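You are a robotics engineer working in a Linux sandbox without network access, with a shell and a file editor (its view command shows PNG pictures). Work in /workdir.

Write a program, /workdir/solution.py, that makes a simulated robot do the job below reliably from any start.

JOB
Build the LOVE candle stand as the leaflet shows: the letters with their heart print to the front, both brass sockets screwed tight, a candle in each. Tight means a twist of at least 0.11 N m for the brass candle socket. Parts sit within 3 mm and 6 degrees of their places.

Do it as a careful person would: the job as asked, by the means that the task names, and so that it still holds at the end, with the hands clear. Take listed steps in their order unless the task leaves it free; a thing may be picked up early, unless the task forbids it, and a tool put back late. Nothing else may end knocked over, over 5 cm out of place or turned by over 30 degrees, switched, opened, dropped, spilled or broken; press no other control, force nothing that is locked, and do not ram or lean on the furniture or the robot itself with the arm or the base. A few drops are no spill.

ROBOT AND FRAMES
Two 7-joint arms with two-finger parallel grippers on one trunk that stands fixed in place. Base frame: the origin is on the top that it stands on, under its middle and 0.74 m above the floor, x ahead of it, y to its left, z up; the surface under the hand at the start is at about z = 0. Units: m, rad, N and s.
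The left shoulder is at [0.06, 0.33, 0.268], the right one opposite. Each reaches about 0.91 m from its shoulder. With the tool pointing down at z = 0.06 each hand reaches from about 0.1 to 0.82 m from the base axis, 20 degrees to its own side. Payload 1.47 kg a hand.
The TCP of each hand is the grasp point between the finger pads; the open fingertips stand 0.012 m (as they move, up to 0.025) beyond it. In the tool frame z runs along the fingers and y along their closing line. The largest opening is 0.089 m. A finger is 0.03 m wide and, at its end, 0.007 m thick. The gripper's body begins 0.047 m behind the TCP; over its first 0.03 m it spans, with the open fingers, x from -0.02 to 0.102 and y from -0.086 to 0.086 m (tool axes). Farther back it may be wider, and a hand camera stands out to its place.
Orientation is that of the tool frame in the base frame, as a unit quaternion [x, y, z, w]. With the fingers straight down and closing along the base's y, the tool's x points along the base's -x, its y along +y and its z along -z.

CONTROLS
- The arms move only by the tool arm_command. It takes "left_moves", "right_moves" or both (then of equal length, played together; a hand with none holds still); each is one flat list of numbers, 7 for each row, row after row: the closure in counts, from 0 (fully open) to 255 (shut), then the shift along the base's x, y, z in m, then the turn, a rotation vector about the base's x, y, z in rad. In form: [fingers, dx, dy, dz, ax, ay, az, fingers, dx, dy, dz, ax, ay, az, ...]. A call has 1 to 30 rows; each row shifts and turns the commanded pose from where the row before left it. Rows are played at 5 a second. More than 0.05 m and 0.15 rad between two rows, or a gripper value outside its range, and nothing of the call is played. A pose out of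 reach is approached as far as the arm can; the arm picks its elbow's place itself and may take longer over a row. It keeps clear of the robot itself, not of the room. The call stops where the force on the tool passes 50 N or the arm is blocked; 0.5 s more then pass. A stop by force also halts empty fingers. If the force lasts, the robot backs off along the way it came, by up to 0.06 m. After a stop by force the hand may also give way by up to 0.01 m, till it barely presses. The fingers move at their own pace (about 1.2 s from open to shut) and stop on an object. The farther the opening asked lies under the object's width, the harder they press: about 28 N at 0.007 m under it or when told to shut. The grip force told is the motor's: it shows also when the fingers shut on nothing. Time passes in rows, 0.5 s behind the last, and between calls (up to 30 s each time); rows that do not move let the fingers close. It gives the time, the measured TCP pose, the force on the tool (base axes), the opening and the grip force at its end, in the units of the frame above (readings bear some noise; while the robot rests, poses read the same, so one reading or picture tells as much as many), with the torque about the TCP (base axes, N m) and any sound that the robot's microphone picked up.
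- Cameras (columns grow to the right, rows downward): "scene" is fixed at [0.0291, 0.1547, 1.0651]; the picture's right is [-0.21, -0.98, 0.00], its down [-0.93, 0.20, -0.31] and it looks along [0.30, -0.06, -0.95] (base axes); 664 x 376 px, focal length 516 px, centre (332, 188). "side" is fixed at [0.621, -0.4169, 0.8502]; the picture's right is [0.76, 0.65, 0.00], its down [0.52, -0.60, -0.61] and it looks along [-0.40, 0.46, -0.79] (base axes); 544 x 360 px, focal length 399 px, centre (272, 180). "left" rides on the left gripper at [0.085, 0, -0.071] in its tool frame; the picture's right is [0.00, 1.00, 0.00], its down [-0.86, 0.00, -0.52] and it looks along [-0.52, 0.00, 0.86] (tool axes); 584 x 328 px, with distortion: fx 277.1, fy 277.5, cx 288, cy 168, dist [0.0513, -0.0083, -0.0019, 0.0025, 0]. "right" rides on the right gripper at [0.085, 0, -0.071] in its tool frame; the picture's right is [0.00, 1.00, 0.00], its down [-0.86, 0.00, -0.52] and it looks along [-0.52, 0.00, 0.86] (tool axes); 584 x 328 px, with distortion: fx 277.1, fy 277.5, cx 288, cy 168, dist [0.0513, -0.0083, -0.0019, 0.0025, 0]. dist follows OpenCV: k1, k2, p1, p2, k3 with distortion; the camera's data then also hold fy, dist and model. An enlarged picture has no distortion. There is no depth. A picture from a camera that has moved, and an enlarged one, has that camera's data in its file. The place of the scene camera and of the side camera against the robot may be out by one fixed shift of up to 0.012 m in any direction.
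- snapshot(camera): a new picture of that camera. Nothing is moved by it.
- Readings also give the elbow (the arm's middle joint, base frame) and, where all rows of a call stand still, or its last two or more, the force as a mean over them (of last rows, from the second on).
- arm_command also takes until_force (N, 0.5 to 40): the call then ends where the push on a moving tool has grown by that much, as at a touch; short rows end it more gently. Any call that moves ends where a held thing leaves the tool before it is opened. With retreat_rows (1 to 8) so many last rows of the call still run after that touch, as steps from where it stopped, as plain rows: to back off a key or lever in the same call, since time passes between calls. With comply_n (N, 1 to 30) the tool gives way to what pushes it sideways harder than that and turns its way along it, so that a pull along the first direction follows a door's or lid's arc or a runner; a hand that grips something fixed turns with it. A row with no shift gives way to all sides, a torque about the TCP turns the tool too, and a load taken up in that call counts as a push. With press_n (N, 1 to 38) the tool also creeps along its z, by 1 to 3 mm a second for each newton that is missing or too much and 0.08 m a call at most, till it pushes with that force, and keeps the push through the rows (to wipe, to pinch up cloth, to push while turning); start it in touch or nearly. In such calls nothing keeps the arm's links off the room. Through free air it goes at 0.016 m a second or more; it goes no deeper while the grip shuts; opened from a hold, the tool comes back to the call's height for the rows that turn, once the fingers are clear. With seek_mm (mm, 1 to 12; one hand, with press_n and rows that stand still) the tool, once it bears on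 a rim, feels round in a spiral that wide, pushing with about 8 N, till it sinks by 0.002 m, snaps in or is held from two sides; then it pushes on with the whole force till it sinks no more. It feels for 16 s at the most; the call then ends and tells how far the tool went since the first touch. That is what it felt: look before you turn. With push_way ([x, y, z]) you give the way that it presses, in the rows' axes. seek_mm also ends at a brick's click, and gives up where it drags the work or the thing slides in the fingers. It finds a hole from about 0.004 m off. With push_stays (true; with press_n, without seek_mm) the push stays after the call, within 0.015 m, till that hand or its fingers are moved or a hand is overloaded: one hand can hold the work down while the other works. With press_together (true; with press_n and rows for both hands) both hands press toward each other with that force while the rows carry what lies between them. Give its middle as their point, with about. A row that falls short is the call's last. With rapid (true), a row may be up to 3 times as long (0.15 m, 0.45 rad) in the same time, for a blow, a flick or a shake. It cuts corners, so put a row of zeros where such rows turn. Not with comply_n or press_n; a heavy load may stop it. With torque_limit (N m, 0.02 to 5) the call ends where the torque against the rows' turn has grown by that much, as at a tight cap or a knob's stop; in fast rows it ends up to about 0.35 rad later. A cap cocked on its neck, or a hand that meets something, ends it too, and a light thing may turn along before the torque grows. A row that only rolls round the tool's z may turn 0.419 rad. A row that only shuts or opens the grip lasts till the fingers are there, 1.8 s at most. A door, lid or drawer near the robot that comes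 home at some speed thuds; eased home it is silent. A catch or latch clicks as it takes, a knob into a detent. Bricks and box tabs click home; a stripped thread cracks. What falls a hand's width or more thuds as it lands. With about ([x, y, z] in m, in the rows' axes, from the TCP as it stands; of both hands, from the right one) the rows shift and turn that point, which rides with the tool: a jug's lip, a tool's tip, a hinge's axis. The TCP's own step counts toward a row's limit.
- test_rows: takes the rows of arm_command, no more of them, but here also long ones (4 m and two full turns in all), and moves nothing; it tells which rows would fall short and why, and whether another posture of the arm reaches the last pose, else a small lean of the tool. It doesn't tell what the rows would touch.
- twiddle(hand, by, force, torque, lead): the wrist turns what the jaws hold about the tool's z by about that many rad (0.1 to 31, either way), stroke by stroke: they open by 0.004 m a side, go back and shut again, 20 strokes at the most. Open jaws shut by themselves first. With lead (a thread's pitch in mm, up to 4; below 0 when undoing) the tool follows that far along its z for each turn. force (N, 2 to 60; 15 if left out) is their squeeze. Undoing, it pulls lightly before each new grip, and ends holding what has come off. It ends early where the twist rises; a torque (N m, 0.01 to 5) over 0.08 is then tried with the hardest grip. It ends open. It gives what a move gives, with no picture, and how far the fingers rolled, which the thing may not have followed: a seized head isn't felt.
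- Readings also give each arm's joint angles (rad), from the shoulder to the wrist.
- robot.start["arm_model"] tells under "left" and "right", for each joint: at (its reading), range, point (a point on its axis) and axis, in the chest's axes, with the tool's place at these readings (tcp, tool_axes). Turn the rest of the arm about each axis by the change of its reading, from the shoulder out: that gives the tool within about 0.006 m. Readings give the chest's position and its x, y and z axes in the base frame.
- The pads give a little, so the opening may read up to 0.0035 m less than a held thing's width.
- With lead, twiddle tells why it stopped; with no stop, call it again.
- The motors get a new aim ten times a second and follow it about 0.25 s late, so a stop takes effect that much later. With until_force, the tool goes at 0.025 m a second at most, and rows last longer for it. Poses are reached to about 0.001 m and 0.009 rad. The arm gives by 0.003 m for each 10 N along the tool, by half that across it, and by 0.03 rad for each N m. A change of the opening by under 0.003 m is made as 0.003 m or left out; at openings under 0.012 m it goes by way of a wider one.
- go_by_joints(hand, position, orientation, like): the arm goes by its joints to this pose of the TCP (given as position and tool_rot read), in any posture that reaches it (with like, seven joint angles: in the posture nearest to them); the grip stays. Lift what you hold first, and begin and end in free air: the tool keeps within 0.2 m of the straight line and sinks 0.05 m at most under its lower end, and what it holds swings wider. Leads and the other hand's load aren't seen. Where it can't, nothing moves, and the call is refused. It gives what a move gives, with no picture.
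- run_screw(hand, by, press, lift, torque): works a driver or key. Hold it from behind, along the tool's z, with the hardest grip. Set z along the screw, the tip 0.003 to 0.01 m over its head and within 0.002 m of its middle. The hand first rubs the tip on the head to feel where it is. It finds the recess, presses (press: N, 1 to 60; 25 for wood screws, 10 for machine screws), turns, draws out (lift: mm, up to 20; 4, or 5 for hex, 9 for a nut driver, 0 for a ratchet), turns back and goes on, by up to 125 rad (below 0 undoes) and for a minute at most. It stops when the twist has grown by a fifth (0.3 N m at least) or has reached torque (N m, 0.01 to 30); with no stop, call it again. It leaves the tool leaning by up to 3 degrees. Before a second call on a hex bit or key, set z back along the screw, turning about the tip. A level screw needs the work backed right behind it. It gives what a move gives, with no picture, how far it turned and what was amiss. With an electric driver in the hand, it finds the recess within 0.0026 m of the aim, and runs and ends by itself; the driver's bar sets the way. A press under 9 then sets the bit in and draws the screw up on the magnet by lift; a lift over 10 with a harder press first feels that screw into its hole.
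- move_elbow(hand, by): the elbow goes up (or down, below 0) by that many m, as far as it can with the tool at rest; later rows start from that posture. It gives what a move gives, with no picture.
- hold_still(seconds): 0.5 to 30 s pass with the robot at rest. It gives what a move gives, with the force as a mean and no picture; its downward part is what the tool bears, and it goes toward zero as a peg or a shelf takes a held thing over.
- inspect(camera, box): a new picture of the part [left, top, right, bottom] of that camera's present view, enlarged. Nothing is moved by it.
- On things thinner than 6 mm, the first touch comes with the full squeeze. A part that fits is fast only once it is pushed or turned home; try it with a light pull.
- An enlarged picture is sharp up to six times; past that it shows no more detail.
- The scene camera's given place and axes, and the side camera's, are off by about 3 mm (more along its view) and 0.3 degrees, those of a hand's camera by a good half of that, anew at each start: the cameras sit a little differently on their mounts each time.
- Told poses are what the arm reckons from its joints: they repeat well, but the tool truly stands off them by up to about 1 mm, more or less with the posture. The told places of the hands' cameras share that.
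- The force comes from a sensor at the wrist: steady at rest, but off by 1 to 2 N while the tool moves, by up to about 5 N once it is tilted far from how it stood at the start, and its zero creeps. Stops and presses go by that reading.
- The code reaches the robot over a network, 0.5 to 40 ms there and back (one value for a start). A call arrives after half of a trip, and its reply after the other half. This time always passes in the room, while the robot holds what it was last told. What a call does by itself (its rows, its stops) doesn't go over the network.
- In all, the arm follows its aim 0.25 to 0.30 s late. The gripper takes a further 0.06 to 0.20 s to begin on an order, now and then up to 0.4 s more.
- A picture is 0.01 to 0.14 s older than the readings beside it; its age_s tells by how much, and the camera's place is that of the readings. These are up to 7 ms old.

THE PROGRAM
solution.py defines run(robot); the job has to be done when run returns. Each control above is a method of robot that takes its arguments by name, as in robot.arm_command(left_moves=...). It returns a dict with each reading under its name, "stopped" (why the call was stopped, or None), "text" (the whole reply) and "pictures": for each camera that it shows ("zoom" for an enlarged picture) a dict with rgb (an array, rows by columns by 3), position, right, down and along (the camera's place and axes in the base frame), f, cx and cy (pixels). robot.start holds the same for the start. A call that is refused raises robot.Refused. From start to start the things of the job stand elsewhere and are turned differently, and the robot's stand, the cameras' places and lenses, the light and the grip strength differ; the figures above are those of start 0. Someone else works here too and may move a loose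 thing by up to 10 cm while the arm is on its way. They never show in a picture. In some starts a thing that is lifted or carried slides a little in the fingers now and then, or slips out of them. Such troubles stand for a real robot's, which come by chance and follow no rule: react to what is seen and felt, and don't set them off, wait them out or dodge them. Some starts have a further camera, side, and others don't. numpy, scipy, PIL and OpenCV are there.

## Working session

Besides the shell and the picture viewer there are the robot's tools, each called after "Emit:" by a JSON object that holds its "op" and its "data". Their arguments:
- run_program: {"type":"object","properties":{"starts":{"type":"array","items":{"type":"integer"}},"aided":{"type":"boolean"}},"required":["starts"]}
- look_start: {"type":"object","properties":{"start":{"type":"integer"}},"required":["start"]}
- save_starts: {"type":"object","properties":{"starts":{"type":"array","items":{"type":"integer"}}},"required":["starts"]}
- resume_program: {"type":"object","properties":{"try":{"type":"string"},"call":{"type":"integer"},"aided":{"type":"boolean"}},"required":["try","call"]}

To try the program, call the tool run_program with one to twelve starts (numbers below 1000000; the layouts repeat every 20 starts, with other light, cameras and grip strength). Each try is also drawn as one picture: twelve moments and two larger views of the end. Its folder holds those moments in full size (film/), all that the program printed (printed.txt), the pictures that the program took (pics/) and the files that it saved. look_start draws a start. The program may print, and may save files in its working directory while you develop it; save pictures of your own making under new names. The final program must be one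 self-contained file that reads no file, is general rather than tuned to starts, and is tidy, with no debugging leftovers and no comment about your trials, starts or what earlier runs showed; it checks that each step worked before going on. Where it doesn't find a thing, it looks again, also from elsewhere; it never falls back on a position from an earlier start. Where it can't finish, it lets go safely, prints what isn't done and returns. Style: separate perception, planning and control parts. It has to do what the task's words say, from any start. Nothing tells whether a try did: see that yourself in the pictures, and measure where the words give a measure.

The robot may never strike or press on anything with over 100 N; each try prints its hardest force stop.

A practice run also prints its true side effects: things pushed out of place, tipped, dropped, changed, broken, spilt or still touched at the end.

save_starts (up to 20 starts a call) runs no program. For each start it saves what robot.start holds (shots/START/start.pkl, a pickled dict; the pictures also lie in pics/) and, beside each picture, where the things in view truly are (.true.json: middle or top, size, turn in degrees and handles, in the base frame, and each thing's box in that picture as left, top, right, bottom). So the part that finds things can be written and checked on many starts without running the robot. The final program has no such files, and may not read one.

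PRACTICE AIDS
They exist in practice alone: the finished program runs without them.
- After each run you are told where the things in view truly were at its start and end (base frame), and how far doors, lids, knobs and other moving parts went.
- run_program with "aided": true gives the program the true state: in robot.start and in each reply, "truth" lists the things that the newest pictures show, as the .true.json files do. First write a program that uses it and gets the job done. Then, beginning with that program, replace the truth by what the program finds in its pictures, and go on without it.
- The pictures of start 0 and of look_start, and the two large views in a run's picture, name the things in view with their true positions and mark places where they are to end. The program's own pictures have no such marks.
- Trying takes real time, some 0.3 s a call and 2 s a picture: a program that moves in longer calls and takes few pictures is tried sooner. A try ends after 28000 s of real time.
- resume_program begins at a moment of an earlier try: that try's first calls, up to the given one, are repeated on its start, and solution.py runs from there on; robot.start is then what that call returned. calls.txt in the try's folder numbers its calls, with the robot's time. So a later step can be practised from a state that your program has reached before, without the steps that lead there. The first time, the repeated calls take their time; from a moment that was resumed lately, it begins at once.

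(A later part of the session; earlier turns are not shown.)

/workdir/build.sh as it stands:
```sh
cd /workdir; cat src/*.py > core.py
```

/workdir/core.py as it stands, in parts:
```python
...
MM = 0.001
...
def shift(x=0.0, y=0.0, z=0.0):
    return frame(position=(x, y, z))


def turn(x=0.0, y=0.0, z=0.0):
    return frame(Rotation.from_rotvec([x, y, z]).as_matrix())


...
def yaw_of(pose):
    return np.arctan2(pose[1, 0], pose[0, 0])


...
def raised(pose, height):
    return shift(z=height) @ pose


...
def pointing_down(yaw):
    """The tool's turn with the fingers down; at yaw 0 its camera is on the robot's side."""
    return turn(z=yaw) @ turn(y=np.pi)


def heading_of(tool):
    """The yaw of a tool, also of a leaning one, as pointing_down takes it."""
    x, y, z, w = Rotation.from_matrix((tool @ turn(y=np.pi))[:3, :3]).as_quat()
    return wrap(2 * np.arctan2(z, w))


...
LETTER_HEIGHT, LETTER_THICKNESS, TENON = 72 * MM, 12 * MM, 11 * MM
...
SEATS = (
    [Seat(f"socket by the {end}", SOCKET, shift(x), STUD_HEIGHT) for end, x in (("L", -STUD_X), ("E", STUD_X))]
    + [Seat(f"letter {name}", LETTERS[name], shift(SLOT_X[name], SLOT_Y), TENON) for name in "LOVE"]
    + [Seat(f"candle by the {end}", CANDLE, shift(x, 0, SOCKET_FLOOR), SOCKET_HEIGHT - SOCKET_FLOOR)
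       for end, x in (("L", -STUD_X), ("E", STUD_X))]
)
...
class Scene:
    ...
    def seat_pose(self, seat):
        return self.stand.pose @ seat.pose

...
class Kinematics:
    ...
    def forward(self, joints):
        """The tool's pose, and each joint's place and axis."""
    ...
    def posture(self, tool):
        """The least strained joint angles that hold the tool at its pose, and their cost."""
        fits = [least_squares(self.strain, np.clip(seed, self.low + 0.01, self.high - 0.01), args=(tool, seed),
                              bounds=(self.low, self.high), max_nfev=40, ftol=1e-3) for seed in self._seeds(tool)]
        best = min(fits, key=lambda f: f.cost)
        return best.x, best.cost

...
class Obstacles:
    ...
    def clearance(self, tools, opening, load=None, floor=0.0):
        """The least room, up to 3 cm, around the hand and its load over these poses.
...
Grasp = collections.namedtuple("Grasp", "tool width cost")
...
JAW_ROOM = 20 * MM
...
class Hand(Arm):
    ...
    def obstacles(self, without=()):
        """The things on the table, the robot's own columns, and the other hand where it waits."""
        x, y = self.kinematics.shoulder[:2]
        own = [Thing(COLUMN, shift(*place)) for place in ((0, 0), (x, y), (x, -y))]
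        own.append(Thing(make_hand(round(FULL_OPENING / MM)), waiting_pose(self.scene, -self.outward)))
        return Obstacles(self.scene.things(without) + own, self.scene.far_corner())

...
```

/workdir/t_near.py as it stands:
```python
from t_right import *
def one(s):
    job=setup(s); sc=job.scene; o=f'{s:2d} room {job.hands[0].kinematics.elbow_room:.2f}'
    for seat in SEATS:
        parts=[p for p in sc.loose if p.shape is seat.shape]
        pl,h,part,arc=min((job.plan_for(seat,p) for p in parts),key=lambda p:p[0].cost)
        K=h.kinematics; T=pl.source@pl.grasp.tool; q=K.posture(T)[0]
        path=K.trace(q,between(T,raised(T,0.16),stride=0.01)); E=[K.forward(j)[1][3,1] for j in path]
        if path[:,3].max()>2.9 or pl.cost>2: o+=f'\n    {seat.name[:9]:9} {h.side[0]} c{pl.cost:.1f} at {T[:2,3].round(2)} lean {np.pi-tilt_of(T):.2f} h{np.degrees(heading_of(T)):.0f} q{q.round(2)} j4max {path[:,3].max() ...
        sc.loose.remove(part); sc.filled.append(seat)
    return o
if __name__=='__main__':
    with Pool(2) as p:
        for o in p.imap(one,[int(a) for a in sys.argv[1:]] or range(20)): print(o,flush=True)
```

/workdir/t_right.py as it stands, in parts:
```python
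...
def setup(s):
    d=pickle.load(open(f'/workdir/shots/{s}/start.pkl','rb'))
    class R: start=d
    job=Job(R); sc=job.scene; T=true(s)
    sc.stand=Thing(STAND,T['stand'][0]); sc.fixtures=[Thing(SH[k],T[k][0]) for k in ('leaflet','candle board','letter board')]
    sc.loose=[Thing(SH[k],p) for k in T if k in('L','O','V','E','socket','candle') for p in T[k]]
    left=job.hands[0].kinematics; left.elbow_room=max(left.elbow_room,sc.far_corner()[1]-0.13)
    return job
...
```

```bash
cd /workdir && cat src/c_vision.py src/d_finder.py
```

```text
# =============================================================================
# Perception: pictures, and fitting shapes to them
# =============================================================================

class View:
    """One picture with its camera model. Blockers are (shape, pose) pairs that may hide things."""

    def __init__(self, picture, mount_error=np.eye(4), blockers=()):
        self.rgb = np.asarray(picture["rgb"])
        axes = np.column_stack([picture[k] for k in ("right", "down", "along")])
        self.told = frame(Rotation.from_matrix(axes).as_matrix(), picture["position"])
        self.pose = self.told @ mount_error
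        self.focal = np.array([picture["f"], picture.get("fy", picture["f"])])
        self.centre = np.array([picture["cx"], picture["cy"]]) - 0.5
        self.distortion = picture.get("dist")
        self.size = np.array(self.rgb.shape[1::-1])
        self.blockers = list(blockers)
        self.smooth = cv2.GaussianBlur(np.sqrt(self.rgb.astype(np.float32) * 255), (0, 0), 1.0)

    def project(self, points):
        local = (np.asarray(points) - self.pose[:3, 3]) @ self.pose[:3, :3]
        depth = np.maximum(local[..., 2], 1e-3)
        x, y = np.clip(local[..., 0] / depth, -2, 2), np.clip(local[..., 1] / depth, -2, 2)
        if self.distortion is not None:
            k1, k2, p1, p2, k3 = self.distortion
            r = x * x + y * y
            gain = 1 + r * (k1 + r * (k2 + r * k3))
            x, y = (x * gain + 2 * p1 * x * y + p2 * (r + 2 * x * x),
                    y * gain + 2 * p2 * x * y + p1 * (r + 2 * y * y))
        return np.stack([x, y], axis=-1) * self.focal + self.centre

    def covers(self, pixels, border=2):
        return np.all((pixels >= border) & (pixels <= self.size - 1 - border), axis=-1)

    def pixels_per_metre(self, point):
        return self.focal[0] / np.linalg.norm(point - self.pose[:3, 3])

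    def unblocked(self, points, blockers=(), margin=1.0 * MM):
        free = self.covers(self.project(points))
        for shape, pose in self.blockers + list(blockers):
            back = inverse(pose)
            free &= ~shape.hides(carry(back, self.pose[:3, 3]), carry(back, points), margin)
        return free


def sample(image, pixels):
    """The image's values at a two-dimensional array of pixel places."""
    return cv2.remap(image, pixels.astype(np.float32), None, cv2.INTER_LINEAR, borderMode=cv2.BORDER_REPLICATE)


def visible_edges(view, shape, pose, blockers=()):
    """The shape's edge points that the view shows, and the way that each edge runs in the picture."""
    points, tangents = shape.contour(carry(inverse(pose), view.pose[:3, 3]))
    shown = view.unblocked(carry(pose, points), blockers)
    points, ahead = points[shown], points[shown] + 1e-4 * tangents[shown]
    return points, unit(view.project(carry(pose, ahead)) - view.project(carry(pose, points)))


class EdgeMatches:
    """A shape's visible edge points in one view, each paired with the nearest strong edge there."""

    def __init__(self, view, shape, pose, reach, blockers=()):
        self.points, along = visible_edges(view, shape, pose, blockers)
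        self.view, self.scale = view, view.pixels_per_metre(carry(pose, shape.middle))
        self.normals, self.targets = along[:, ::-1] * (-1, 1), view.project(carry(pose, self.points))
        self.found = np.zeros(0, bool)
        if len(self.points):
            offsets, self.found = self._search(self.targets, along, max(2.0, reach * self.scale))
            self.targets = self.targets + offsets[:, None] * self.normals

    def _search(self, pixels, along, reach):
        steps = np.arange(-np.ceil(reach) - 1.5, np.ceil(reach) + 1.6, 0.5)
        across = pixels[:, None] + steps[None, :, None] * self.normals[:, None]
        profile = sum(sample(self.view.smooth, across + k * along[:, None]) for k in (-1.5, 0, 1.5)) / 3
        strength = np.linalg.norm(profile[:, 4:] - profile[:, :-4], axis=2)
        before, here, after = strength[:, :-2], strength[:, 1:-1], strength[:, 2:]
        steps = steps[3:-3]
        peaks = (here >= before) & (here > after) & (here > 4.0) & self.view.covers(across[:, 3:-3], 1)
        merit = peaks * np.sqrt(np.minimum(here, 60)) * np.exp(-0.5 * (steps / reach) ** 2)
        best = (np.arange(len(pixels)), merit.argmax(axis=1))
        bend = np.minimum(before[best] - 2 * here[best] + after[best], -1e-6)
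        return steps[best[1]] + 0.25 * (before[best] - after[best]) / bend, merit[best] > 0

    def misses(self, pose):
        """How far, in pixels, each point lies beside its edge with the shape at that pose."""
        return ((self.view.project(carry(pose, self.points)) - self.targets) * self.normals).sum(axis=1)

    def supported(self, pose):
        return self.found & (np.abs(self.misses(pose)) < max(0.9, 0.3 * MM * self.scale))


def solve(misses, start, spread, softness):
    """Robust least squares. Each unknown is held near zero by its spread; a spread of 0 fixes it."""
    values, free = np.array(start, float), np.flatnonzero(spread)
    spread = np.asarray(spread, float)[free]
    miss = misses(values)
    slopes = np.column_stack([(misses(values + 1e-6 * np.eye(len(values))[k]) - miss) / 1e-6 for k in free])
    step = np.zeros(len(free))
    for _ in range(8):
        weight = 1 / (1 + ((miss + slopes @ step) / softness) ** 2) / (1.0 + softness) ** 2
        step = -np.linalg.solve(slopes.T @ (weight[:, None] * slopes) + np.diag(spread ** -2),
                                slopes.T @ (weight * miss) + values[free] / spread ** 2)
    values[free] += step
    return values


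def narrowing(reach):
    """The search widths of a fit's rounds."""
    return list(np.geomspace(reach, 0.5 * MM, 6)) + [0.5 * MM]


def softness_of(matches, reach):
    return np.concatenate([np.full(m.found.sum(), max(0.5, 0.25 * reach * m.scale)) for m in matches])


class Thing:
    """A shape at a pose."""

    def __init__(self, shape, pose):
        self.shape, self.pose = shape, pose

    def __iter__(self):
        return iter((self.shape, self.pose))

    @property
    def middle(self):
        return carry(self.pose, self.shape.middle)

    @property
    def top(self):
        return carry(self.pose, self.shape.corners)[:, 2].max()


class Sighting(Thing):
    """A thing as it was seen, with the share of its visible edges that the pictures bear out."""

    def __init__(self, shape, pose, views, blockers=()):
        super().__init__(shape, pose)
        supported = np.concatenate([EdgeMatches(v, shape, pose, 0.5 * MM, blockers).supported(pose) for v in views])
        self.support = supported.sum() / max(len(supported), 30)


def fit(views, shape, guess, spread, reach=3 * MM, blockers=(), pivot=None):
    """Moves a shape onto its edges. Spread: how far it may shift and turn along the pivot's axes."""
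    pivot = guess if pivot is None else pivot
    rest = inverse(pivot) @ guess

    def pose_for(step):
        return pivot @ nudge(step) @ rest

    step = np.zeros(6)
    for width in narrowing(reach):
        matches = [EdgeMatches(v, shape, pose_for(step), width, blockers) for v in views]
        if sum(m.found.sum() for m in matches) < 8:
            break
        step = solve(lambda s: np.concatenate([m.misses(pose_for(s))[m.found] for m in matches]),
                     step, spread, softness_of(matches, width))
    return Sighting(shape, pose_for(step), views, blockers)


def calibrate(views, stand, blockers=()):
    """How a hand's camera truly sits on its mount, from views of the stand at several wrist turns."""
    def pose_for(values):
        for view in views:
            view.pose = view.told @ nudge(values[6:])
        return stand @ nudge(values[:6])

    def misses(values):
        pose = pose_for(values)
        return np.concatenate([m.misses(pose)[m.found] for m in matches])

    values = np.zeros(12)
    spread = [0.02, 0.02, 0.05 * MM, 0.001, 0.001, 0.1] + [1.5 * MM] * 3 + [0.004] * 3
    for width in narrowing(5 * MM) + [0.5 * MM]:
        matches = [EdgeMatches(v, STAND, pose_for(values), width, blockers) for v in views]
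        values = solve(misses, values, spread, softness_of(matches, width))
    return nudge(values[6:]), Sighting(STAND, pose_for(values), views, blockers)


# =============================================================================
# Perception: finding things whose place is not known
# =============================================================================

def ramp(value, zero, one):
    return np.clip((value - zero) / (one - zero), 0, 1)


def likeness(view, colour, blockers=()):
    """How much each pixel looks like that colour, from -1 to 1; 0 where a blocker is in the way."""
    red, green, blue = np.moveaxis(np.log(cv2.GaussianBlur(view.rgb.astype(np.float32), (0, 0), 1.0) + 6), 2, 0)
    warm, yellow = red - green, green - blue
    grey = (np.abs(warm) + np.abs(yellow) < 0.4) & (green > 4.0)
    if grey.mean() > 0.1:
        warm, yellow = warm - np.median(warm[grey]), yellow - np.median(yellow[grey])
    bright = green - np.median(green)
    tests = {
        "red": [(warm - yellow, 0.0, 0.5)],
        "brass": [(yellow, 0.45, 0.85), (warm - yellow, 0.1, -0.1)],
        "wood": [(warm, 0.08, 0.17), (warm, 0.5, 0.35), (yellow, 0.15, 0.27), (yellow, 0.7, 0.5)],
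        "ivory": [(warm, 0.19, 0.13), (yellow, 0.04, 0.13), (bright, -0.9, -0.5)],
        "white": [(bright, 0.15, 0.5), (yellow, 0.25, 0.12)],
        "paper": [(bright, 0.0, 0.35), (yellow, 0.25, 0.12)],
    }[colour]
    alike = (2 * np.min([ramp(*test) for test in tests], axis=0) - 1).astype(np.float32)
    for shape, pose in view.blockers + [thing for thing in blockers if thing.shape not in BOARDS + (STAND,)]:
        for solid in shape.solids:
            cv2.fillConvexPoly(alike, cv2.convexHull(view.project(carry(pose, solid.corners)).astype(np.int32)), 0)
    return alike


def edge_field(view):
    """Each pixel's edge strength, 0 to 1, as a vector at twice the angle of the edge's normal."""
    gx, gy = (cv2.Sobel(view.smooth, cv2.CV_32F, *order) / 8 for order in ((1, 0), (0, 1)))
    field = np.dstack([(gx * gx - gy * gy).sum(axis=2), (2 * gx * gy).sum(axis=2)])
    return field / ((gx * gx + gy * gy).sum(axis=2, keepdims=True) + 25)


def ground_under(places, things):
    """The height of the table, a board or the stand under each place."""
    heights = np.zeros(len(places))
    for shape, pose in things:
        if shape in BOARDS + (STAND,):
            local = carry(inverse(pose), places[:, :3])[:, :2]
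            heights[np.all(np.abs(local) < shape.corners[:, :2].max(axis=0), axis=1)] = pose[2, 3]
    return heights


def read(view, image, poses, points):
    """A picture-sized image's values at the points, for each of the poses; 0 outside the picture."""
    pixels = view.project(points @ poses[:, :3, :3].transpose(0, 2, 1) + poses[:, None, :3, 3])
    return cv2.remap(image, pixels.astype(np.float32), None, cv2.INTER_LINEAR)


class Matcher:
    """Scores many poses of one shape at once, by its colour and by its edges."""

    def __init__(self, views, shape, blockers=()):
        self.views, self.shape, self.blockers = views, shape, blockers
        self.colours = [likeness(view, shape.colour, blockers) for view in views]
        self.fields = [edge_field(view) for view in views]

    def colour(self, poses, points):
        return np.mean([read(v, alike, poses, points) for v, alike in zip(self.views, self.colours)], axis=0)

    def colour_score(self, poses):
        core, halo = self.shape.probes
        return self.colour(poses, core).mean(axis=1) - 0.7 * self.colour(poses, halo).mean(axis=1)

    def edge_score(self, poses, blur):
        """For poses that all lie near the first."""
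        scores, count = np.zeros(len(poses)), 30
        for view, field in zip(self.views, self.fields):
            points, along = visible_edges(view, self.shape, poses[0], self.blockers)
            points, (tx, ty) = points[::2], along[::2].T
            if len(points):
                sigma = max(0.7, blur * view.pixels_per_metre(carry(poses[0], self.shape.middle)))
                found = read(view, cv2.GaussianBlur(field, (0, 0), sigma), poses, points) * max(1.0, sigma / 1.6)
                scores += np.tanh(found[..., 0] * (ty * ty - tx * tx) - found[..., 1] * 2 * tx * ty).sum(axis=1)
                count += len(points)
        return scores / count

    def settle(self, pose, play, pivot):
        """Improves a pose by trying random steps of dwindling size. Play: their size along the pivot's axes."""
        tries, step = np.random.default_rng(0).normal(size=(400, 6)), np.zeros(6)
        tries[0] = 0
        for scale in (1.0, 0.7, 0.35, 0.15):
            steps = step + scale * tries * play
            poses = pivot @ nudge(steps) @ inverse(pivot) @ pose
            best = np.argmax(self.edge_score(poses, 0.3 * scale * max(play[:3])) + 0.3 * self.colour_score(poses))
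            step = steps[best]
        return poses[best]

    def likely_places(self, rest, area, step, count):
        """The few most likely (x, y, ground, yaw) of the shape at rest in an area, by its colour."""
        cells = np.array(list(itertools.product(*(np.arange(*side, step) for side in area), [0.0], [0.0])))
        cells[:, 2] = ground_under(cells, self.blockers)
        touched = [self.colour(spread_over(self.shape, rest, part), self.shape.probes[0]).max(axis=1) > 0.1
                   for part in np.array_split(cells, len(cells) // 20000 + 1)]
        cells = cells[np.concatenate(touched)][:30000]
        if not len(cells):
            return
        turns = 1 if self.shape.walls and abs(rest[2, 2]) > 0.99 else 9 if self.shape in BOARDS else 36
        layers = [cells + (0, 0, 0, yaw) for yaw in np.arange(turns) * np.pi / 18]
        places = np.vstack(layers)
        scores = np.concatenate([self.colour_score(spread_over(self.shape, rest, layer)) for layer in layers])
        for _ in range(count):
            if scores.max() > 0.1:
                place = places[scores.argmax()]
                near = np.linalg.norm(places[:, :2] - place[:2], axis=1) < 6 * step
                scores[near & (np.abs(wrap(places[:, 3] - place[3])) < 0.6)] = 0
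                yield place


def search(views, shape, rests, area, blockers=(), count=6, rocking=0.0):
    """Sightings of a shape at rest in an area, the best first. Rocking allows it some tilt, in rad."""
    matcher, sightings = Matcher(views, shape, blockers), []
    step = max(3 * MM, shape.radius / 14)
    play = [1.6 * step, 1.6 * step, rocking * shape.radius / 2, rocking, rocking, min(0.25, 0.01 / shape.radius)]
    spread = [0.01, 0.01, rocking * shape.radius, rocking, rocking, 0.1]
    for rest in rests:
        for place in matcher.likely_places(rest, area, step, count):
            pose = spread_over(shape, rest, place[None])[0]
            pivot = shift(*carry(pose, shape.middle))
            sightings.append(fit(views, shape, matcher.settle(pose, play, pivot), spread, 2.5 * MM, blockers, pivot))
    return sorted(sightings, key=lambda s: -s.support)


def track(views, thing, spread, play, blockers, pivot):
    """Fits a thing at its known pose; if that does not convince, tries as far off as its play allows."""
    shape, pose = thing
    reach = np.clip(max(spread[:3]), 2 * MM, 4 * MM)
    seen = fit(views, shape, pose, spread, reach, blockers, pivot)
    if seen.support < 0.85:
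        guess = Matcher(views, shape, blockers).settle(pose, play, pivot)
        other = fit(views, shape, guess, np.maximum(spread, np.divide(play, 3)), 2 * MM, blockers, pivot)
        seen = other if other.support > seen.support + 0.1 else seen
    return seen


def overlap(a, b):
    """Whether two things, each with a shape and a pose, take up the same room."""
    if np.linalg.norm(a.middle - b.middle) > a.shape.radius + b.shape.radius:
        return False
    inside = [np.min([s.distance(carry(inverse(q.pose) @ p.pose, p.shape.probes[0])) for s in q.shape.solids], axis=0)
              for p, q in ((a, b), (b, a))]
    return max(np.mean(depth < 0) for depth in inside) > 0.25


def identify(views, shapes, rests_of, area, known, least, rocking=0.0):
    """Finds as many of the listed shapes as it can, the clearest first and no two in one place."""
    wanted, found = list(shapes), []
    sightings = [seen for shape in dict.fromkeys(wanted)
                 for seen in search(views, shape, rests_of(shape), area, known, rocking=rocking)]
    while sightings:
        best = max(sightings, key=lambda s: s.support)
        if best.support < least:
            break
        if not any(overlap(best, thing) for thing in known):
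            found.append(best)
            wanted.remove(best.shape)
        sightings = [Sighting(s.shape, s.pose, views, list(known) + found)
                     for s in sightings if s.shape in wanted and not overlap(s, best)]
    return found


def print_faces_front(views, letter, pose, blockers=()):
    """Whether the hearts are on the side that the pose takes for the front; None if no view tells."""
    spots = np.array(list(itertools.product(np.arange(-25, 26, 2) * MM, [0], np.arange(3, 71, 2) * MM)))
    spots = spots[np.min([s.distance(spots) for s in letter.solids], axis=0) < -2.5 * MM]
    spots = spots[(letter.name != "O") | (np.hypot(spots[:, 0], spots[:, 2] - 39 * MM) > 20 * MM)]
    votes = 0.0
    for view in views:
        toward = unit(carry(inverse(pose), view.pose[:3, 3]) - letter.middle)[1]
        face = carry(pose, spots + (0, np.sign(toward) * LETTER_THICKNESS / 2, 0))
        face = face[view.unblocked(face, blockers, 2 * MM)]
        if abs(toward) > 0.2 and len(face) > 0.4 * len(spots):
            green = np.log(sample(view.smooth, view.project(face)[None])[0, :, 1] + 1)
            printed = np.mean(green > np.percentile(green, 40) + 0.25) > 0.07
            votes += -toward if printed else toward
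    return None if abs(votes) < 0.2 else votes > 0


# =============================================================================
# Perception: what is known of the table
# =============================================================================

class Scene:
    """The things seen so far. Parts on the stand are kept by their seats, and go where the stand goes."""

    def __init__(self):
        self.stand, self.fixtures, self.loose, self.filled = None, [], [], []

    def seat_pose(self, seat):
        return self.stand.pose @ seat.pose

    def things(self, without=()):
        mounted = [Thing(seat.shape, self.seat_pose(seat)) for seat in self.filled]
        everything = [self.stand] * (self.stand is not None) + self.fixtures + self.loose + mounted
        return [thing for thing in everything if not any(thing is other for other in without)]

    def boards(self):
        return [thing for thing in self.fixtures if thing.shape in BOARDS]

    def far_corner(self):
        """How far ahead and to the left the room is known to be free: somewhat beyond the things on the table."""
        reaches = [carry(pose, shape.corners)[:, :2].max(axis=0) for shape, pose in self.fixtures]
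        return np.max(reaches + [(0.60, 0.33)], axis=0) + (0.08, 0.15)

    def missing(self):
        """The shapes of the parts that are neither in their seats nor known to lie about."""
        shapes = [seat.shape for seat in SEATS if seat not in self.filled]
        for part in self.loose:
            shapes.remove(part.shape)
        return shapes

    def is_in(self, seat, part):
        """Whether the part has entered this seat."""
        offset = inverse(self.seat_pose(seat)) @ part.pose
        return (part.shape is seat.shape and gap(offset, np.eye(4)) < 3 * MM
                and offset[2, 3] < seat.entry - 1.5 * MM and tilt_of(offset) < 0.09)
```

```bash
cd /workdir && cat t_right.py t_lean.py; ls; ls runs 2>/dev/null | tail -30
```

```text
from data import *
import sys,time
from multiprocessing import Pool
def setup(s):
    d=pickle.load(open(f'/workdir/shots/{s}/start.pkl','rb'))
    class R: start=d
    job=Job(R); sc=job.scene; T=true(s)
    sc.stand=Thing(STAND,T['stand'][0]); sc.fixtures=[Thing(SH[k],T[k][0]) for k in ('leaflet','candle board','letter board')]
    sc.loose=[Thing(SH[k],p) for k in T if k in('L','O','V','E','socket','candle') for p in T[k]]
    left=job.hands[0].kinematics; left.elbow_room=max(left.elbow_room,sc.far_corner()[1]-0.13)
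    return job
def one(i):
    rng=np.random.default_rng(i); s=rng.integers(20); job=setup(s); sc=job.scene
    k=rng.integers(8)
    for seat in SEATS[:k+1]:
        part=[p for p in sc.loose if p.shape is seat.shape][0]; src=part.middle; sc.loose.remove(part)
        if seat is not SEATS[k]: sc.filled.append(seat)
    shape=SEATS[k].shape; rests=fallen_rests(shape); rests=rests+[r for r in rests if abs(r[2,1])>0.9]*2
    while True:
        c=src+(sc.seat_pose(seat)[:3,3]-src)*rng.random()+rng.normal(size=3)*0.05
        pl=np.array([[c[0],c[1],0,rng.random()*6.28]]); pl[:,2]=ground_under(pl,sc.things())
        part=Thing(shape,spread_over(shape,rests[rng.integers(len(rests))],pl)[0])
        P=carry(part.pose,shape.skin)
        if all(min(so.distance(carry(inverse(p),P)).min() for so in sh.solids)>-1e-4 for sh,p in sc.things()): break
    o=f'{i} lay{s} {shape.name} {part.middle.round(2)} t{np.degrees(tilt_of(part.pose)):.0f}'; t=time.time()
    for step in range(4):
        opts=[]
        for h in job.surveyor.hands_for(part.middle):
            ob=h.obstacles(); opts.append((plan_righting(h.kinematics,ob,part,free_spots(sc,h.kinematics,ob)),h))
        pl,h=min(opts,key=lambda o:o[0].cost)
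        if pl.grasp is None: o+=' | NONE'; break
        o+=f' | {h.side[0]} c{pl.cost:.1f} lean{np.pi-tilt_of(pl.source@pl.grasp.tool):.1f} w{pl.grasp.width*1e3:.0f} ->{pl.target[:2,3].round(2)} t{np.degrees(tilt_of(pl.target)):.0f}'
        part=Thing(shape,pl.target)
        if tilt_of(part.pose)<0.05:
            p2=job.plan_for(seat,part); o+=f' | fill {p2[1].side[0]} {p2[0].cost:.1f}'; break
    return o+f' {time.time()-t:.0f}s'
if __name__=='__main__':
    np.set_printoptions(precision=2)
    with Pool(2) as p:
        for o in p.imap(one,range(int(sys.argv[1]),int(sys.argv[2]))): print(o,flush=True)
from t_right import *
job=setup(13); K=job.hands[0].kinematics
for P in ((0.24,0.26),(0.231,0.306),(0.24,0.41)):
  for h in (-np.pi/2,np.pi/2):
    for lean in (0,0.25,0.5,0.7,0.9):
        T=shift(*P,0.06)@pointing_down(h)@turn(y=lean); q,c=K.posture(T); pts=K.forward(q)[1]
        print(P,f'h{np.degrees(h):.0f} lean{lean} c{c:.1f}',q.round(2),'elbow',pts[3].round(2),'wrist',pts[5].round(2))
__pycache__
build.sh
core.py
data.py
dev.py
edit.py
f1.py
geo.py
m1.py
m2.py
m3.py
m4.py
m5.py
mont.py
pics
runs
s1.py
shim.py
shots
show.py
slides.py
solution.py
src
src_w2
src_w3
start0
t_2.py
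t_ik.py
t_lean.py
t_near.py
t_plan.py
t_right.py
tmp
tracer.py
v1.py
011_start33
011_start34
011_start35
011_start36
011_start37
011_start38
011_start39
012_start40
013_start40
013_start42
013_start44
014_start62
014_start64
014_start68
015_start101
015_start102
015_start103
015_start104
015_start105
015_start106
015_start107
015_start113
016_start101
016_start102
016_start107
016_start108
016_start113
016_start114
017_start0
018_start0
```

```bash
cd /workdir && sh build.sh && time python t_near.py 13 14 1 2
```

```text
13 room 0.37
    socket by r c0.5 at [ 0.27 -0.47] lean 0.00 h44 q[-1.28 -0.48  0.87  2.98  0.68  0.59  1.32] j4max 2.98 ey -0.22..-0.12
    socket by r c3.0 at [ 0.25 -0.35] lean 0.00 h-143 q[-0.69 -0.88  0.96  3.14  0.96  0.88 -1.33] j4max 3.14 ey -0.17..-0.12
    letter O  l c0.5 at [0.24 0.16] lean 0.00 h90 q[ 0.04 -0.57  0.91  2.98  0.74  0.68 -1.32] j4max 2.98 ey 0.29..0.31
    letter E  l c1.9 at [0.24 0.26] lean 0.00 h90 q[-0.43 -1.28  1.23  3.1   1.21  1.3  -1.96] j4max 3.10 ey 0.15..0.17
14 room 0.37
    socket by r c0.4 at [ 0.3  -0.45] lean 0.00 h133 q[-0.16 -0.31 -0.39  2.96 -0.25  0.49  0.52] j4max 2.96 ey -0.34..-0.32
    socket by r c0.9 at [ 0.3  -0.36] lean 0.00 h43 q[-0.84 -0.55  0.93  3.    0.77  0.64  1.74] j4max 3.00 ey -0.21..-0.15
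    letter O  l c0.4 at [0.24 0.14] lean 0.00 h92 q[ 0.18 -0.46  0.77  2.96  0.58  0.6  -1.13] j4max 2.96 ey 0.31..0.34
    letter E  l c1.8 at [0.24 0.24] lean 0.00 h92 q[-0.4  -1.35  1.27  3.08  1.26  1.37 -1.88] j4max 3.08 ey 0.15..0.17
 1 room 0.46
    socket by r c1.5 at [ 0.25 -0.26] lean 0.00 h-135 q[-0.48 -1.1   1.22  3.08  1.19  1.12 -1.2 ] j4max 3.08 ey -0.17..-0.16
    socket by r c3.3 at [ 0.25 -0.36] lean 0.00 h135 q[-0.69 -0.88  0.94  3.15  0.95  0.88  0.08] j4max 3.15 ey -0.17..-0.12
    letter O  l c1.5 at [0.24 0.28] lean 0.50 h69 q[-0.49 -0.5   0.37  3.03  0.72  1.02 -2.65] j4max 3.03 ey 0.22..0.27
    letter E  l c1.1 at [0.27 0.38] lean 0.25 h69 q[-0.59 -0.42  0.27  2.97  0.42  0.79 -2.62] j4max 2.97 ey 0.22..0.28
 2 room 0.40
    socket by r c0.5 at [ 0.29 -0.41] lean 0.00 h141 q[-1.07 -0.52  0.94  2.98  0.75  0.63 -0.17] j4max 2.98 ey -0.21..-0.13
    socket by r c0.9 at [ 0.28 -0.32] lean 0.00 h51 q[-0.74 -0.74  1.07  3.03  0.97  0.8   1.64] j4max 3.03 ey -0.17..-0.14
    letter O  l c0.9 at [0.24 0.21] lean 0.00 h97 q[-0.18 -0.83  1.06  3.03  0.98  0.89 -1.51] j4max 3.03 ey 0.25..0.26
    letter V  l c0.4 at [0.34 0.32] lean 0.00 h97 q[ 0.07 -0.28 -0.04  2.91 -0.02  0.5  -1.4 ] j4max 2.91 ey 0.33..0.34
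    letter E  l c2.3 at [0.23 0.31] lean 0.25 h-83 q[-0.43 -1.34  1.32  3.09  1.06  1.3   1.38] j4max 3.09 ey 0.13..0.17
real	0m35.831s
user	1m10.499s
sys	0m0.122s
```

```bash
cd /workdir && python t_lean.py; cat > t_why.py <<'EOF'
from t_right import *
import core
np.set_printoptions(precision=2,suppress=True,linewidth=200)
s=int(sys.argv[1]); name=sys.argv[2]
job=setup(s); sc=job.scene
for seat in SEATS:
    part=[p for p in sc.loose if p.shape is seat.shape][0]
    if seat.shape.name==name: break
    sc.loose.remove(part); sc.filled.append(seat)
print('stand',sc.stand.pose[:3,3],np.degrees(yaw_of(sc.stand.pose)),'part',part.pose[:3,3],np.degrees(yaw_of(part.pose)))
middle=-8*MM if name=='L' else 0
for h in job.hands:
  K=h.kinematics; ob=h.obstacles([part])
  for pitch in (-0.7,-0.5,-0.25,0,0.25,0.5,0.7,0.9):
    for yaw in (np.pi,0):
        g=Grasp(shift(middle,0,40*MM+0.01*abs(pitch))@pointing_down(yaw)@turn(y=pitch),LETTER_THICKNESS,0)
        o=f'{h.side[0]} p{pitch} y{yaw:.0f}'
        for T in (part.pose@g.tool, sc.seat_pose(seat)@g.tool):
            q,c=K.posture(T); way=[raised(T,z) for z in (0,0.02,0.045,0.07)]
            o+=f' | h{np.degrees(heading_of(T)):.0f} c{c:.1f} cl{ob.clearance(way,g.width+JAW_ROOM)*1e3:.0f} {q} e{K.forward(q)[1][3]}'
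        print(o)
EOF
python t_why.py 13 E
```

```text
(0.24, 0.26) h-90 lean0 c1.5 [-0.43 -1.3   1.2   3.1   1.19  1.32  1.18] elbow [-0.17  0.17  0.36] wrist [0.17 0.23 0.31]
(0.24, 0.26) h-90 lean0.25 c0.7 [-0.38 -1.3   1.35  3.    1.06  1.28  1.4 ] elbow [-0.18  0.18  0.36] wrist [0.17 0.19 0.3 ]
(0.24, 0.26) h-90 lean0.5 c0.2 [ 0.52 -0.36  0.24  2.95 -0.36  0.92  2.57] elbow [0.01 0.35 0.56] wrist [0.2  0.2  0.31]
(0.24, 0.26) h-90 lean0.7 c0.1 [ 0.01 -0.23  0.88  2.84 -0.33  1.02  2.65] elbow [0.02 0.29 0.56] wrist [0.2  0.15 0.29]
(0.24, 0.26) h-90 lean0.9 c0.4 [-0.68 -0.48  1.71  2.72 -0.07  1.09  2.49] elbow [-0.02  0.2   0.52] wrist [0.19 0.1  0.26]
(0.24, 0.26) h90 lean0 c1.5 [-0.43 -1.3   1.2   3.1   1.19  1.32 -1.96] elbow [-0.17  0.17  0.36] wrist [0.17 0.23 0.31]
(0.24, 0.26) h90 lean0.25 c2.1 [-0.51 -1.11  0.96  3.15  1.19  1.24 -2.19] elbow [-0.14  0.17  0.43] wrist [0.18 0.28 0.31]
(0.24, 0.26) h90 lean0.5 c1.9 [-0.72 -0.86  0.78  3.14  1.17  1.23 -2.49] elbow [-0.06  0.17  0.49] wrist [0.19 0.33 0.31]
(0.24, 0.26) h90 lean0.7 c1.3 [-0.76 -0.53  0.53  3.1   1.06  1.14 -2.68] elbow [-0.    0.24  0.54] wrist [0.21 0.37 0.29]
(0.24, 0.26) h90 lean0.9 c0.9 [-0.12 -0.25 -0.38  3.04  0.83  1.02 -2.74] elbow [0.03 0.35 0.56] wrist [0.21 0.41 0.27]
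(0.231, 0.306) h-90 lean0 c3.8 [-0.58 -1.48  1.21  3.16  1.21  1.47  0.97] elbow [-0.16  0.13  0.31] wrist [0.17 0.26 0.31]
(0.231, 0.306) h-90 lean0.25 c1.7 [-0.36 -1.35  1.3   3.12  1.05  1.28  1.29] elbow [-0.19  0.18  0.34] wrist [0.16 0.22 0.29]
(0.231, 0.306) h-90 lean0.5 c1.2 [ 0.32 -0.55  0.36  3.09 -0.29  0.89  2.39] elbow [-0.05  0.35  0.54] wrist [0.18 0.24 0.3 ]
(0.231, 0.306) h-90 lean0.7 c0.3 [ 0.37 -0.32  0.41  2.97 -0.45  1.01  2.65] elbow [0.01 0.33 0.56] wrist [0.2  0.2  0.29]
(0.231, 0.306) h-90 lean0.9 c0.3 [-0.47 -0.32  1.4   2.87 -0.29  1.06  2.62] elbow [0.01 0.25 0.55] wrist [0.19 0.15 0.27]
(0.231, 0.306) h90 lean0 c3.8 [-0.58 -1.48  1.21  3.16  1.21  1.47 -2.17] elbow [-0.16  0.13  0.31] wrist [0.17 0.26 0.31]
(0.231, 0.306) h90 lean0.25 c3.7 [-0.85 -1.29  1.04  3.16  1.21  1.47 -2.47] elbow [-0.09  0.09  0.38] wrist [0.18 0.31 0.31]
(0.231, 0.306) h90 lean0.5 c1.6 [-0.9  -0.76  0.66  3.12  0.98  1.2  -2.64] elbow [-0.02  0.17  0.51] wrist [0.19 0.37 0.31]
(0.231, 0.306) h90 lean0.7 c1.0 [-0.62 -0.42  0.07  3.06  0.72  1.05 -2.67] elbow [0.   0.29 0.56] wrist [0.2  0.41 0.29]
(0.231, 0.306) h90 lean0.9 c0.6 [-0.27 -0.19 -0.45  2.96  0.65  1.1  -2.79] elbow [0.05 0.35 0.56] wrist [0.2  0.45 0.27]
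(0.24, 0.41) h-90 lean0 c1.9 [-0.85 -0.83  0.7   3.15  0.71  0.83  0.71] elbow [-0.04  0.16  0.49] wrist [0.19 0.35 0.31]
(0.24, 0.41) h-90 lean0.25 c4.1 [-0.86 -1.31  1.31  3.16  1.14  1.12  0.75] elbow [-0.08  0.08  0.36] wrist [0.19 0.3  0.29]
(0.24, 0.41) h-90 lean0.5 c8.4 [ 0.44 -0.74 -0.53  3.16 -1.07  1.03  2.37] elbow [-0.08  0.42  0.51] wrist [0.19 0.34 0.3 ]
(0.24, 0.41) h-90 lean0.7 c1.7 [ 0.21 -0.5   0.03  3.14 -0.88  0.92  2.5 ] elbow [-0.03  0.35  0.55] wrist [0.19 0.3  0.29]
(0.24, 0.41) h-90 lean0.9 c1.0 [-0.05 -0.29  0.51  3.06 -0.83  0.97  2.7 ] elbow [0.02 0.3  0.56] wrist [0.21 0.26 0.27]
(0.24, 0.41) h90 lean0 c1.9 [-0.85 -0.83  0.71  3.15  0.71  0.83 -2.43] elbow [-0.04  0.16  0.49] wrist [0.19 0.35 0.31]
(0.24, 0.41) h90 lean0.25 c0.8 [-1.03 -0.6   0.53  3.04  0.65  0.9  -2.65] elbow [0.02 0.21 0.54] wrist [0.2  0.41 0.32]
(0.24, 0.41) h90 lean0.5 c0.1 [-0.59 -0.32 -0.19  2.92  0.37  0.93 -2.61] elbow [0.02 0.31 0.56] wrist [0.2  0.47 0.31]
(0.24, 0.41) h90 lean0.7 c0.3 [-0.49 -0.13 -0.39  2.8   0.44  1.07 -2.77] elbow [0.06 0.35 0.56] wrist [0.21 0.51 0.29]
(0.24, 0.41) h90 lean0.9 c2.1 [ 0.1   0.16 -1.04  2.65  0.6   1.31 -3.  ] elbow [0.14 0.37 0.55] wrist [0.23 0.56 0.27]
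stand [ 0.33 -0.09  0.03] -76.0 part [0.24 0.26 0.01] -89.99999999999999
l p-0.7 y3 | h90 c0.0 cl9 [ 0.76 -0.16  0.09  2.82 -0.49  1.09 -0.36] e[0.06 0.32 0.57] | h104 c293.2 cl6 [ 1.14  1.32 -0.19  0.41 -0.01  2.04 -0.3 ] e[0.19 0.06 0.29]
l p-0.7 y0 | h-90 c1.2 cl-19 [-0.89 -0.59  0.67  3.09  1.1   1.23  0.43] e[0.   0.21 0.53] | h-76 c0.0 cl-25 [ 0.63  0.52  0.16  2.18 -1.05 -0.32 -2.6 ] e[0.21 0.21 0.5 ]
l p-0.5 y3 | h90 c0.2 cl13 [ 0.52 -0.36  0.24  2.95 -0.36  0.92 -0.57] e[0.01 0.35 0.56] | h104 c1.3 cl10 [ 0.78  1.19  0.78  0.8  -0.73  1.85 -0.  ] e[0.24 0.1  0.34]
l p-0.5 y0 | h-90 c1.9 cl12 [-0.72 -0.86  0.78  3.14  1.17  1.23  0.65] e[-0.06  0.17  0.49] | h-76 c0.0 cl-25 [ 1.3   0.44 -0.24  2.11  1.07  0.23  1.93] e[0.12 0.17 0.51]
l p-0.25 y3 | h90 c1.0 cl13 [-0.19 -0.87  1.08  3.06  0.71  0.92 -1.47] e[-0.14  0.25  0.48] | h104 c0.1 cl12 [ 0.56  0.9   0.74  1.36 -0.61  1.37  0.06] e[0.26 0.16 0.42]
l p-0.25 y0 | h-90 c2.1 cl13 [-0.52 -1.09  0.97  3.16  1.21  1.22  0.95] e[-0.13  0.17  0.43] | h-76 c0.0 cl-2 [ 1.12  0.46 -0.1   2.    0.27  0.46  2.62] e[0.14 0.17 0.51]
l p0 y3 | h90 c1.5 cl15 [-0.43 -1.28  1.23  3.1   1.21  1.3  -1.96] e[-0.17  0.17  0.37] | h104 c0.0 cl13 [ 0.76  0.59  0.32  1.73 -0.23  0.85 -0.15] e[0.2  0.18 0.48]
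l p0 y0 | h-90 c1.5 cl15 [-0.43 -1.28  1.23  3.1   1.21  1.3   1.18] e[-0.17  0.17  0.37] | h-76 c0.5 cl13 [ 1.25  0.59 -0.26  1.74  0.19  0.85  2.72] e[0.14 0.14 0.48]
l p0.25 y3 | h90 c2.1 cl13 [-0.52 -1.09  0.97  3.16  1.21  1.22 -2.19] e[-0.13  0.17  0.43] | h104 c0.0 cl9 [ 1.03  0.46 -0.01  2.    0.18  0.45 -0.46] e[0.15 0.18 0.51]
l p0.25 y0 | h-90 c0.7 cl13 [-0.38 -1.3   1.37  3.    1.08  1.28  1.39] e[-0.18  0.18  0.36] | h-76 c1.0 cl12 [ 0.33  1.27  1.35  1.31 -1.16  1.69 -2.88] e[0.31 0.19 0.34]
l p0.5 y3 | h90 c1.9 cl12 [-0.72 -0.86  0.78  3.14  1.17  1.23 -2.49] e[-0.06  0.17  0.49] | h104 c0.0 cl4 [ 1.12  0.42 -0.05  2.13  0.92  0.17 -1.12] e[0.13 0.18 0.51]
l p0.5 y0 | h-90 c0.2 cl13 [ 0.52 -0.36  0.24  2.95 -0.36  0.92  2.57] e[0.01 0.35 0.56] | h-76 c2.8 cl10 [ 1.15  1.07 -0.16  0.85  0.01  1.72  2.85] e[0.18 0.08 0.36]
l p0.7 y3 | h90 c1.3 cl-19 [-0.79 -0.55  0.56  3.09  1.06  1.17 -2.68] e[-0.    0.23  0.54] | h104 c0.0 cl-1 [ 1.08  0.43  0.01  2.07  1.85  0.15 -2.04] e[0.14 0.18 0.51]
l p0.7 y0 | h-90 c0.1 cl15 [ 0.02 -0.24  0.86  2.83 -0.32  1.03  2.64] e[0.02 0.29 0.56] | h-76 c293.1 cl6 [ 1.14  1.33 -0.19  0.4  -0.    2.05  2.84] e[0.19 0.06 0.29]
l p0.9 y3 | h90 c0.9 cl-52 [-0.12 -0.28 -0.39  3.04  0.81  1.03 -2.71] e[0.02 0.35 0.56] | h104 c0.0 cl-6 [ 1.2   0.42 -0.2   2.13  2.34  0.41 -2.51] e[0.13 0.18 0.52]
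l p0.9 y0 | h-90 c0.7 cl17 [ 1.67  0.05 -0.73  2.7  -0.49  1.23  2.86] e[0.09 0.27 0.56] | h-76 c1747.9 cl-2 [ 1.16  1.35 -0.2   0.41 -0.06  2.15  2.83] e[0.19 0.06 0.28]
r p-0.7 y3 | h90 c0.1 cl9 [ 0.83  0.63  0.25  2.05 -1.06 -0.25 -2.61] e[ 0.2  -0.16  0.47] | h104 c0.1 cl10 [ 0.76 -0.02 -0.62  2.64  0.96  0.88  0.68] e[ 0.11 -0.33  0.56]
r p-0.7 y0 | h-90 c1212.8 cl-19 [ 1.39  1.34 -0.21  0.4   0.01  1.98 -0.3 ] e[ 0.13 -0.04  0.28] | h-76 c0.0 cl-25 [ 0.7   0.15  0.12  2.41 -0.66  1.12 -0.52] e[ 0.13 -0.26  0.55]
r p-0.5 y3 | h90 c0.2 cl13 [1.13 0.53 0.18 2.04 0.53 0.12 2.32] e[ 0.13 -0.15  0.49] | h104 c0.0 cl10 [ 0.52 -0.09 -0.26  2.69  0.8   0.7   0.93] e[ 0.09 -0.33  0.56]
r p-0.5 y0 | h-90 c82.4 cl12 [ 1.35  1.32 -0.1   0.4  -0.03  1.87 -0.28] e[ 0.13 -0.04  0.29] | h-76 c0.0 cl-25 [ 0.43  0.04  0.3   2.51 -0.58  0.93 -0.66] e[ 0.11 -0.29  0.56]
r p-0.25 y3 | h90 c0.4 cl13 [ 1.31  0.57 -0.06  1.86  0.22  0.49  2.66] e[ 0.11 -0.14  0.49] | h104 c0.0 cl12 [ 0.51 -0.13 -0.12  2.72  0.45  0.55  1.34] e[ 0.08 -0.33  0.57]
r p-0.25 y0 | h-90 c1.5 cl13 [ 0.86  1.07  0.81  1.12 -0.72  1.48  0.05] e[ 0.21 -0.1   0.38] | h-76 c0.0 cl-2 [ 0.73 -0.06 -0.14  2.62 -0.38  0.71 -0.91] e[ 0.09 -0.31  0.56]
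r p0 y3 | h90 c0.9 cl15 [ 0.45  1.27  1.34  1.48 -1.24  1.37 -2.84] e[ 0.29 -0.16  0.34] | h104 c0.0 cl13 [ 0.68 -0.12 -0.2   2.7  -0.04  0.55  1.85] e[ 0.08 -0.33  0.56]
r p0 y0 | h-90 c0.4 cl15 [ 0.72  0.85  0.73  1.54 -0.64  1.01  0.07] e[ 0.22 -0.14  0.43] | h-76 c0.0 cl13 [ 0.48 -0.11  0.01  2.7   0.    0.55 -1.33] e[ 0.08 -0.32  0.57]
r p0.25 y3 | h90 c2.8 cl13 [ 1.42  0.92 -0.21  1.15  0.09  1.32  2.81] e[ 0.11 -0.07  0.41] | h104 c0.0 cl9 [ 0.52 -0.06  0.08  2.62 -0.36  0.7   2.21] e[ 0.09 -0.31  0.56]
r p0.25 y0 | h-90 c0.1 cl13 [ 0.66  0.7   0.65  1.83 -0.58  0.56  0.05] e[ 0.21 -0.17  0.47] | h-76 c0.0 cl12 [ 0.32 -0.13  0.08  2.72  0.49  0.57 -1.84] e[ 0.07 -0.32  0.57]
r p0.5 y3 | h90 c83.0 cl12 [ 1.36  1.33 -0.16  0.4   0.02  1.87  2.85] e[ 0.13 -0.04  0.29] | h104 c0.0 cl4 [ 0.48  0.04  0.25  2.51 -0.57  0.93  2.48] e[ 0.11 -0.29  0.56]
r p0.5 y0 | h-90 c0.0 cl13 [ 0.75  0.59  0.47  2.05 -0.38  0.1  -0.11] e[ 0.19 -0.17  0.48] | h-76 c0.0 cl10 [ 0.62 -0.09 -0.36  2.69  0.78  0.69 -2.21] e[ 0.09 -0.33  0.56]
r p0.7 y3 | h90 c1213.2 cl-19 [ 1.39  1.34 -0.22  0.41  0.02  1.98  2.84] e[ 0.12 -0.04  0.29] | h104 c0.0 cl-1 [ 0.69  0.15  0.14  2.41 -0.66  1.12  2.62] e[ 0.13 -0.26  0.55]
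r p0.7 y0 | h-90 c0.0 cl15 [ 0.74  0.63  0.43  2.16 -0.45 -0.23 -0.09] e[ 0.2  -0.17  0.48] | h-76 c0.0 cl10 [ 0.43 -0.01 -0.29  2.64  0.97  0.88 -2.46] e[ 0.11 -0.32  0.56]
r p0.9 y3 | h90 c3602.4 cl-52 [ 1.41  1.36 -0.22  0.4  -0.04  2.09  2.82] e[ 0.12 -0.04  0.28] | h104 c0.1 cl-6 [ 0.95  0.28 -0.05  2.31 -0.69  1.28  2.69] e[ 0.14 -0.22  0.53]
r p0.9 y0 | h-90 c0.1 cl17 [ 0.61  0.75  0.59  2.23 -0.25 -0.52 -0.41] e[ 0.23 -0.17  0.45] | h-76 c0.0 cl10 [ 0.24  0.1  -0.23  2.59  1.06  1.09 -2.64] e[ 0.14 -0.32  0.55]
```

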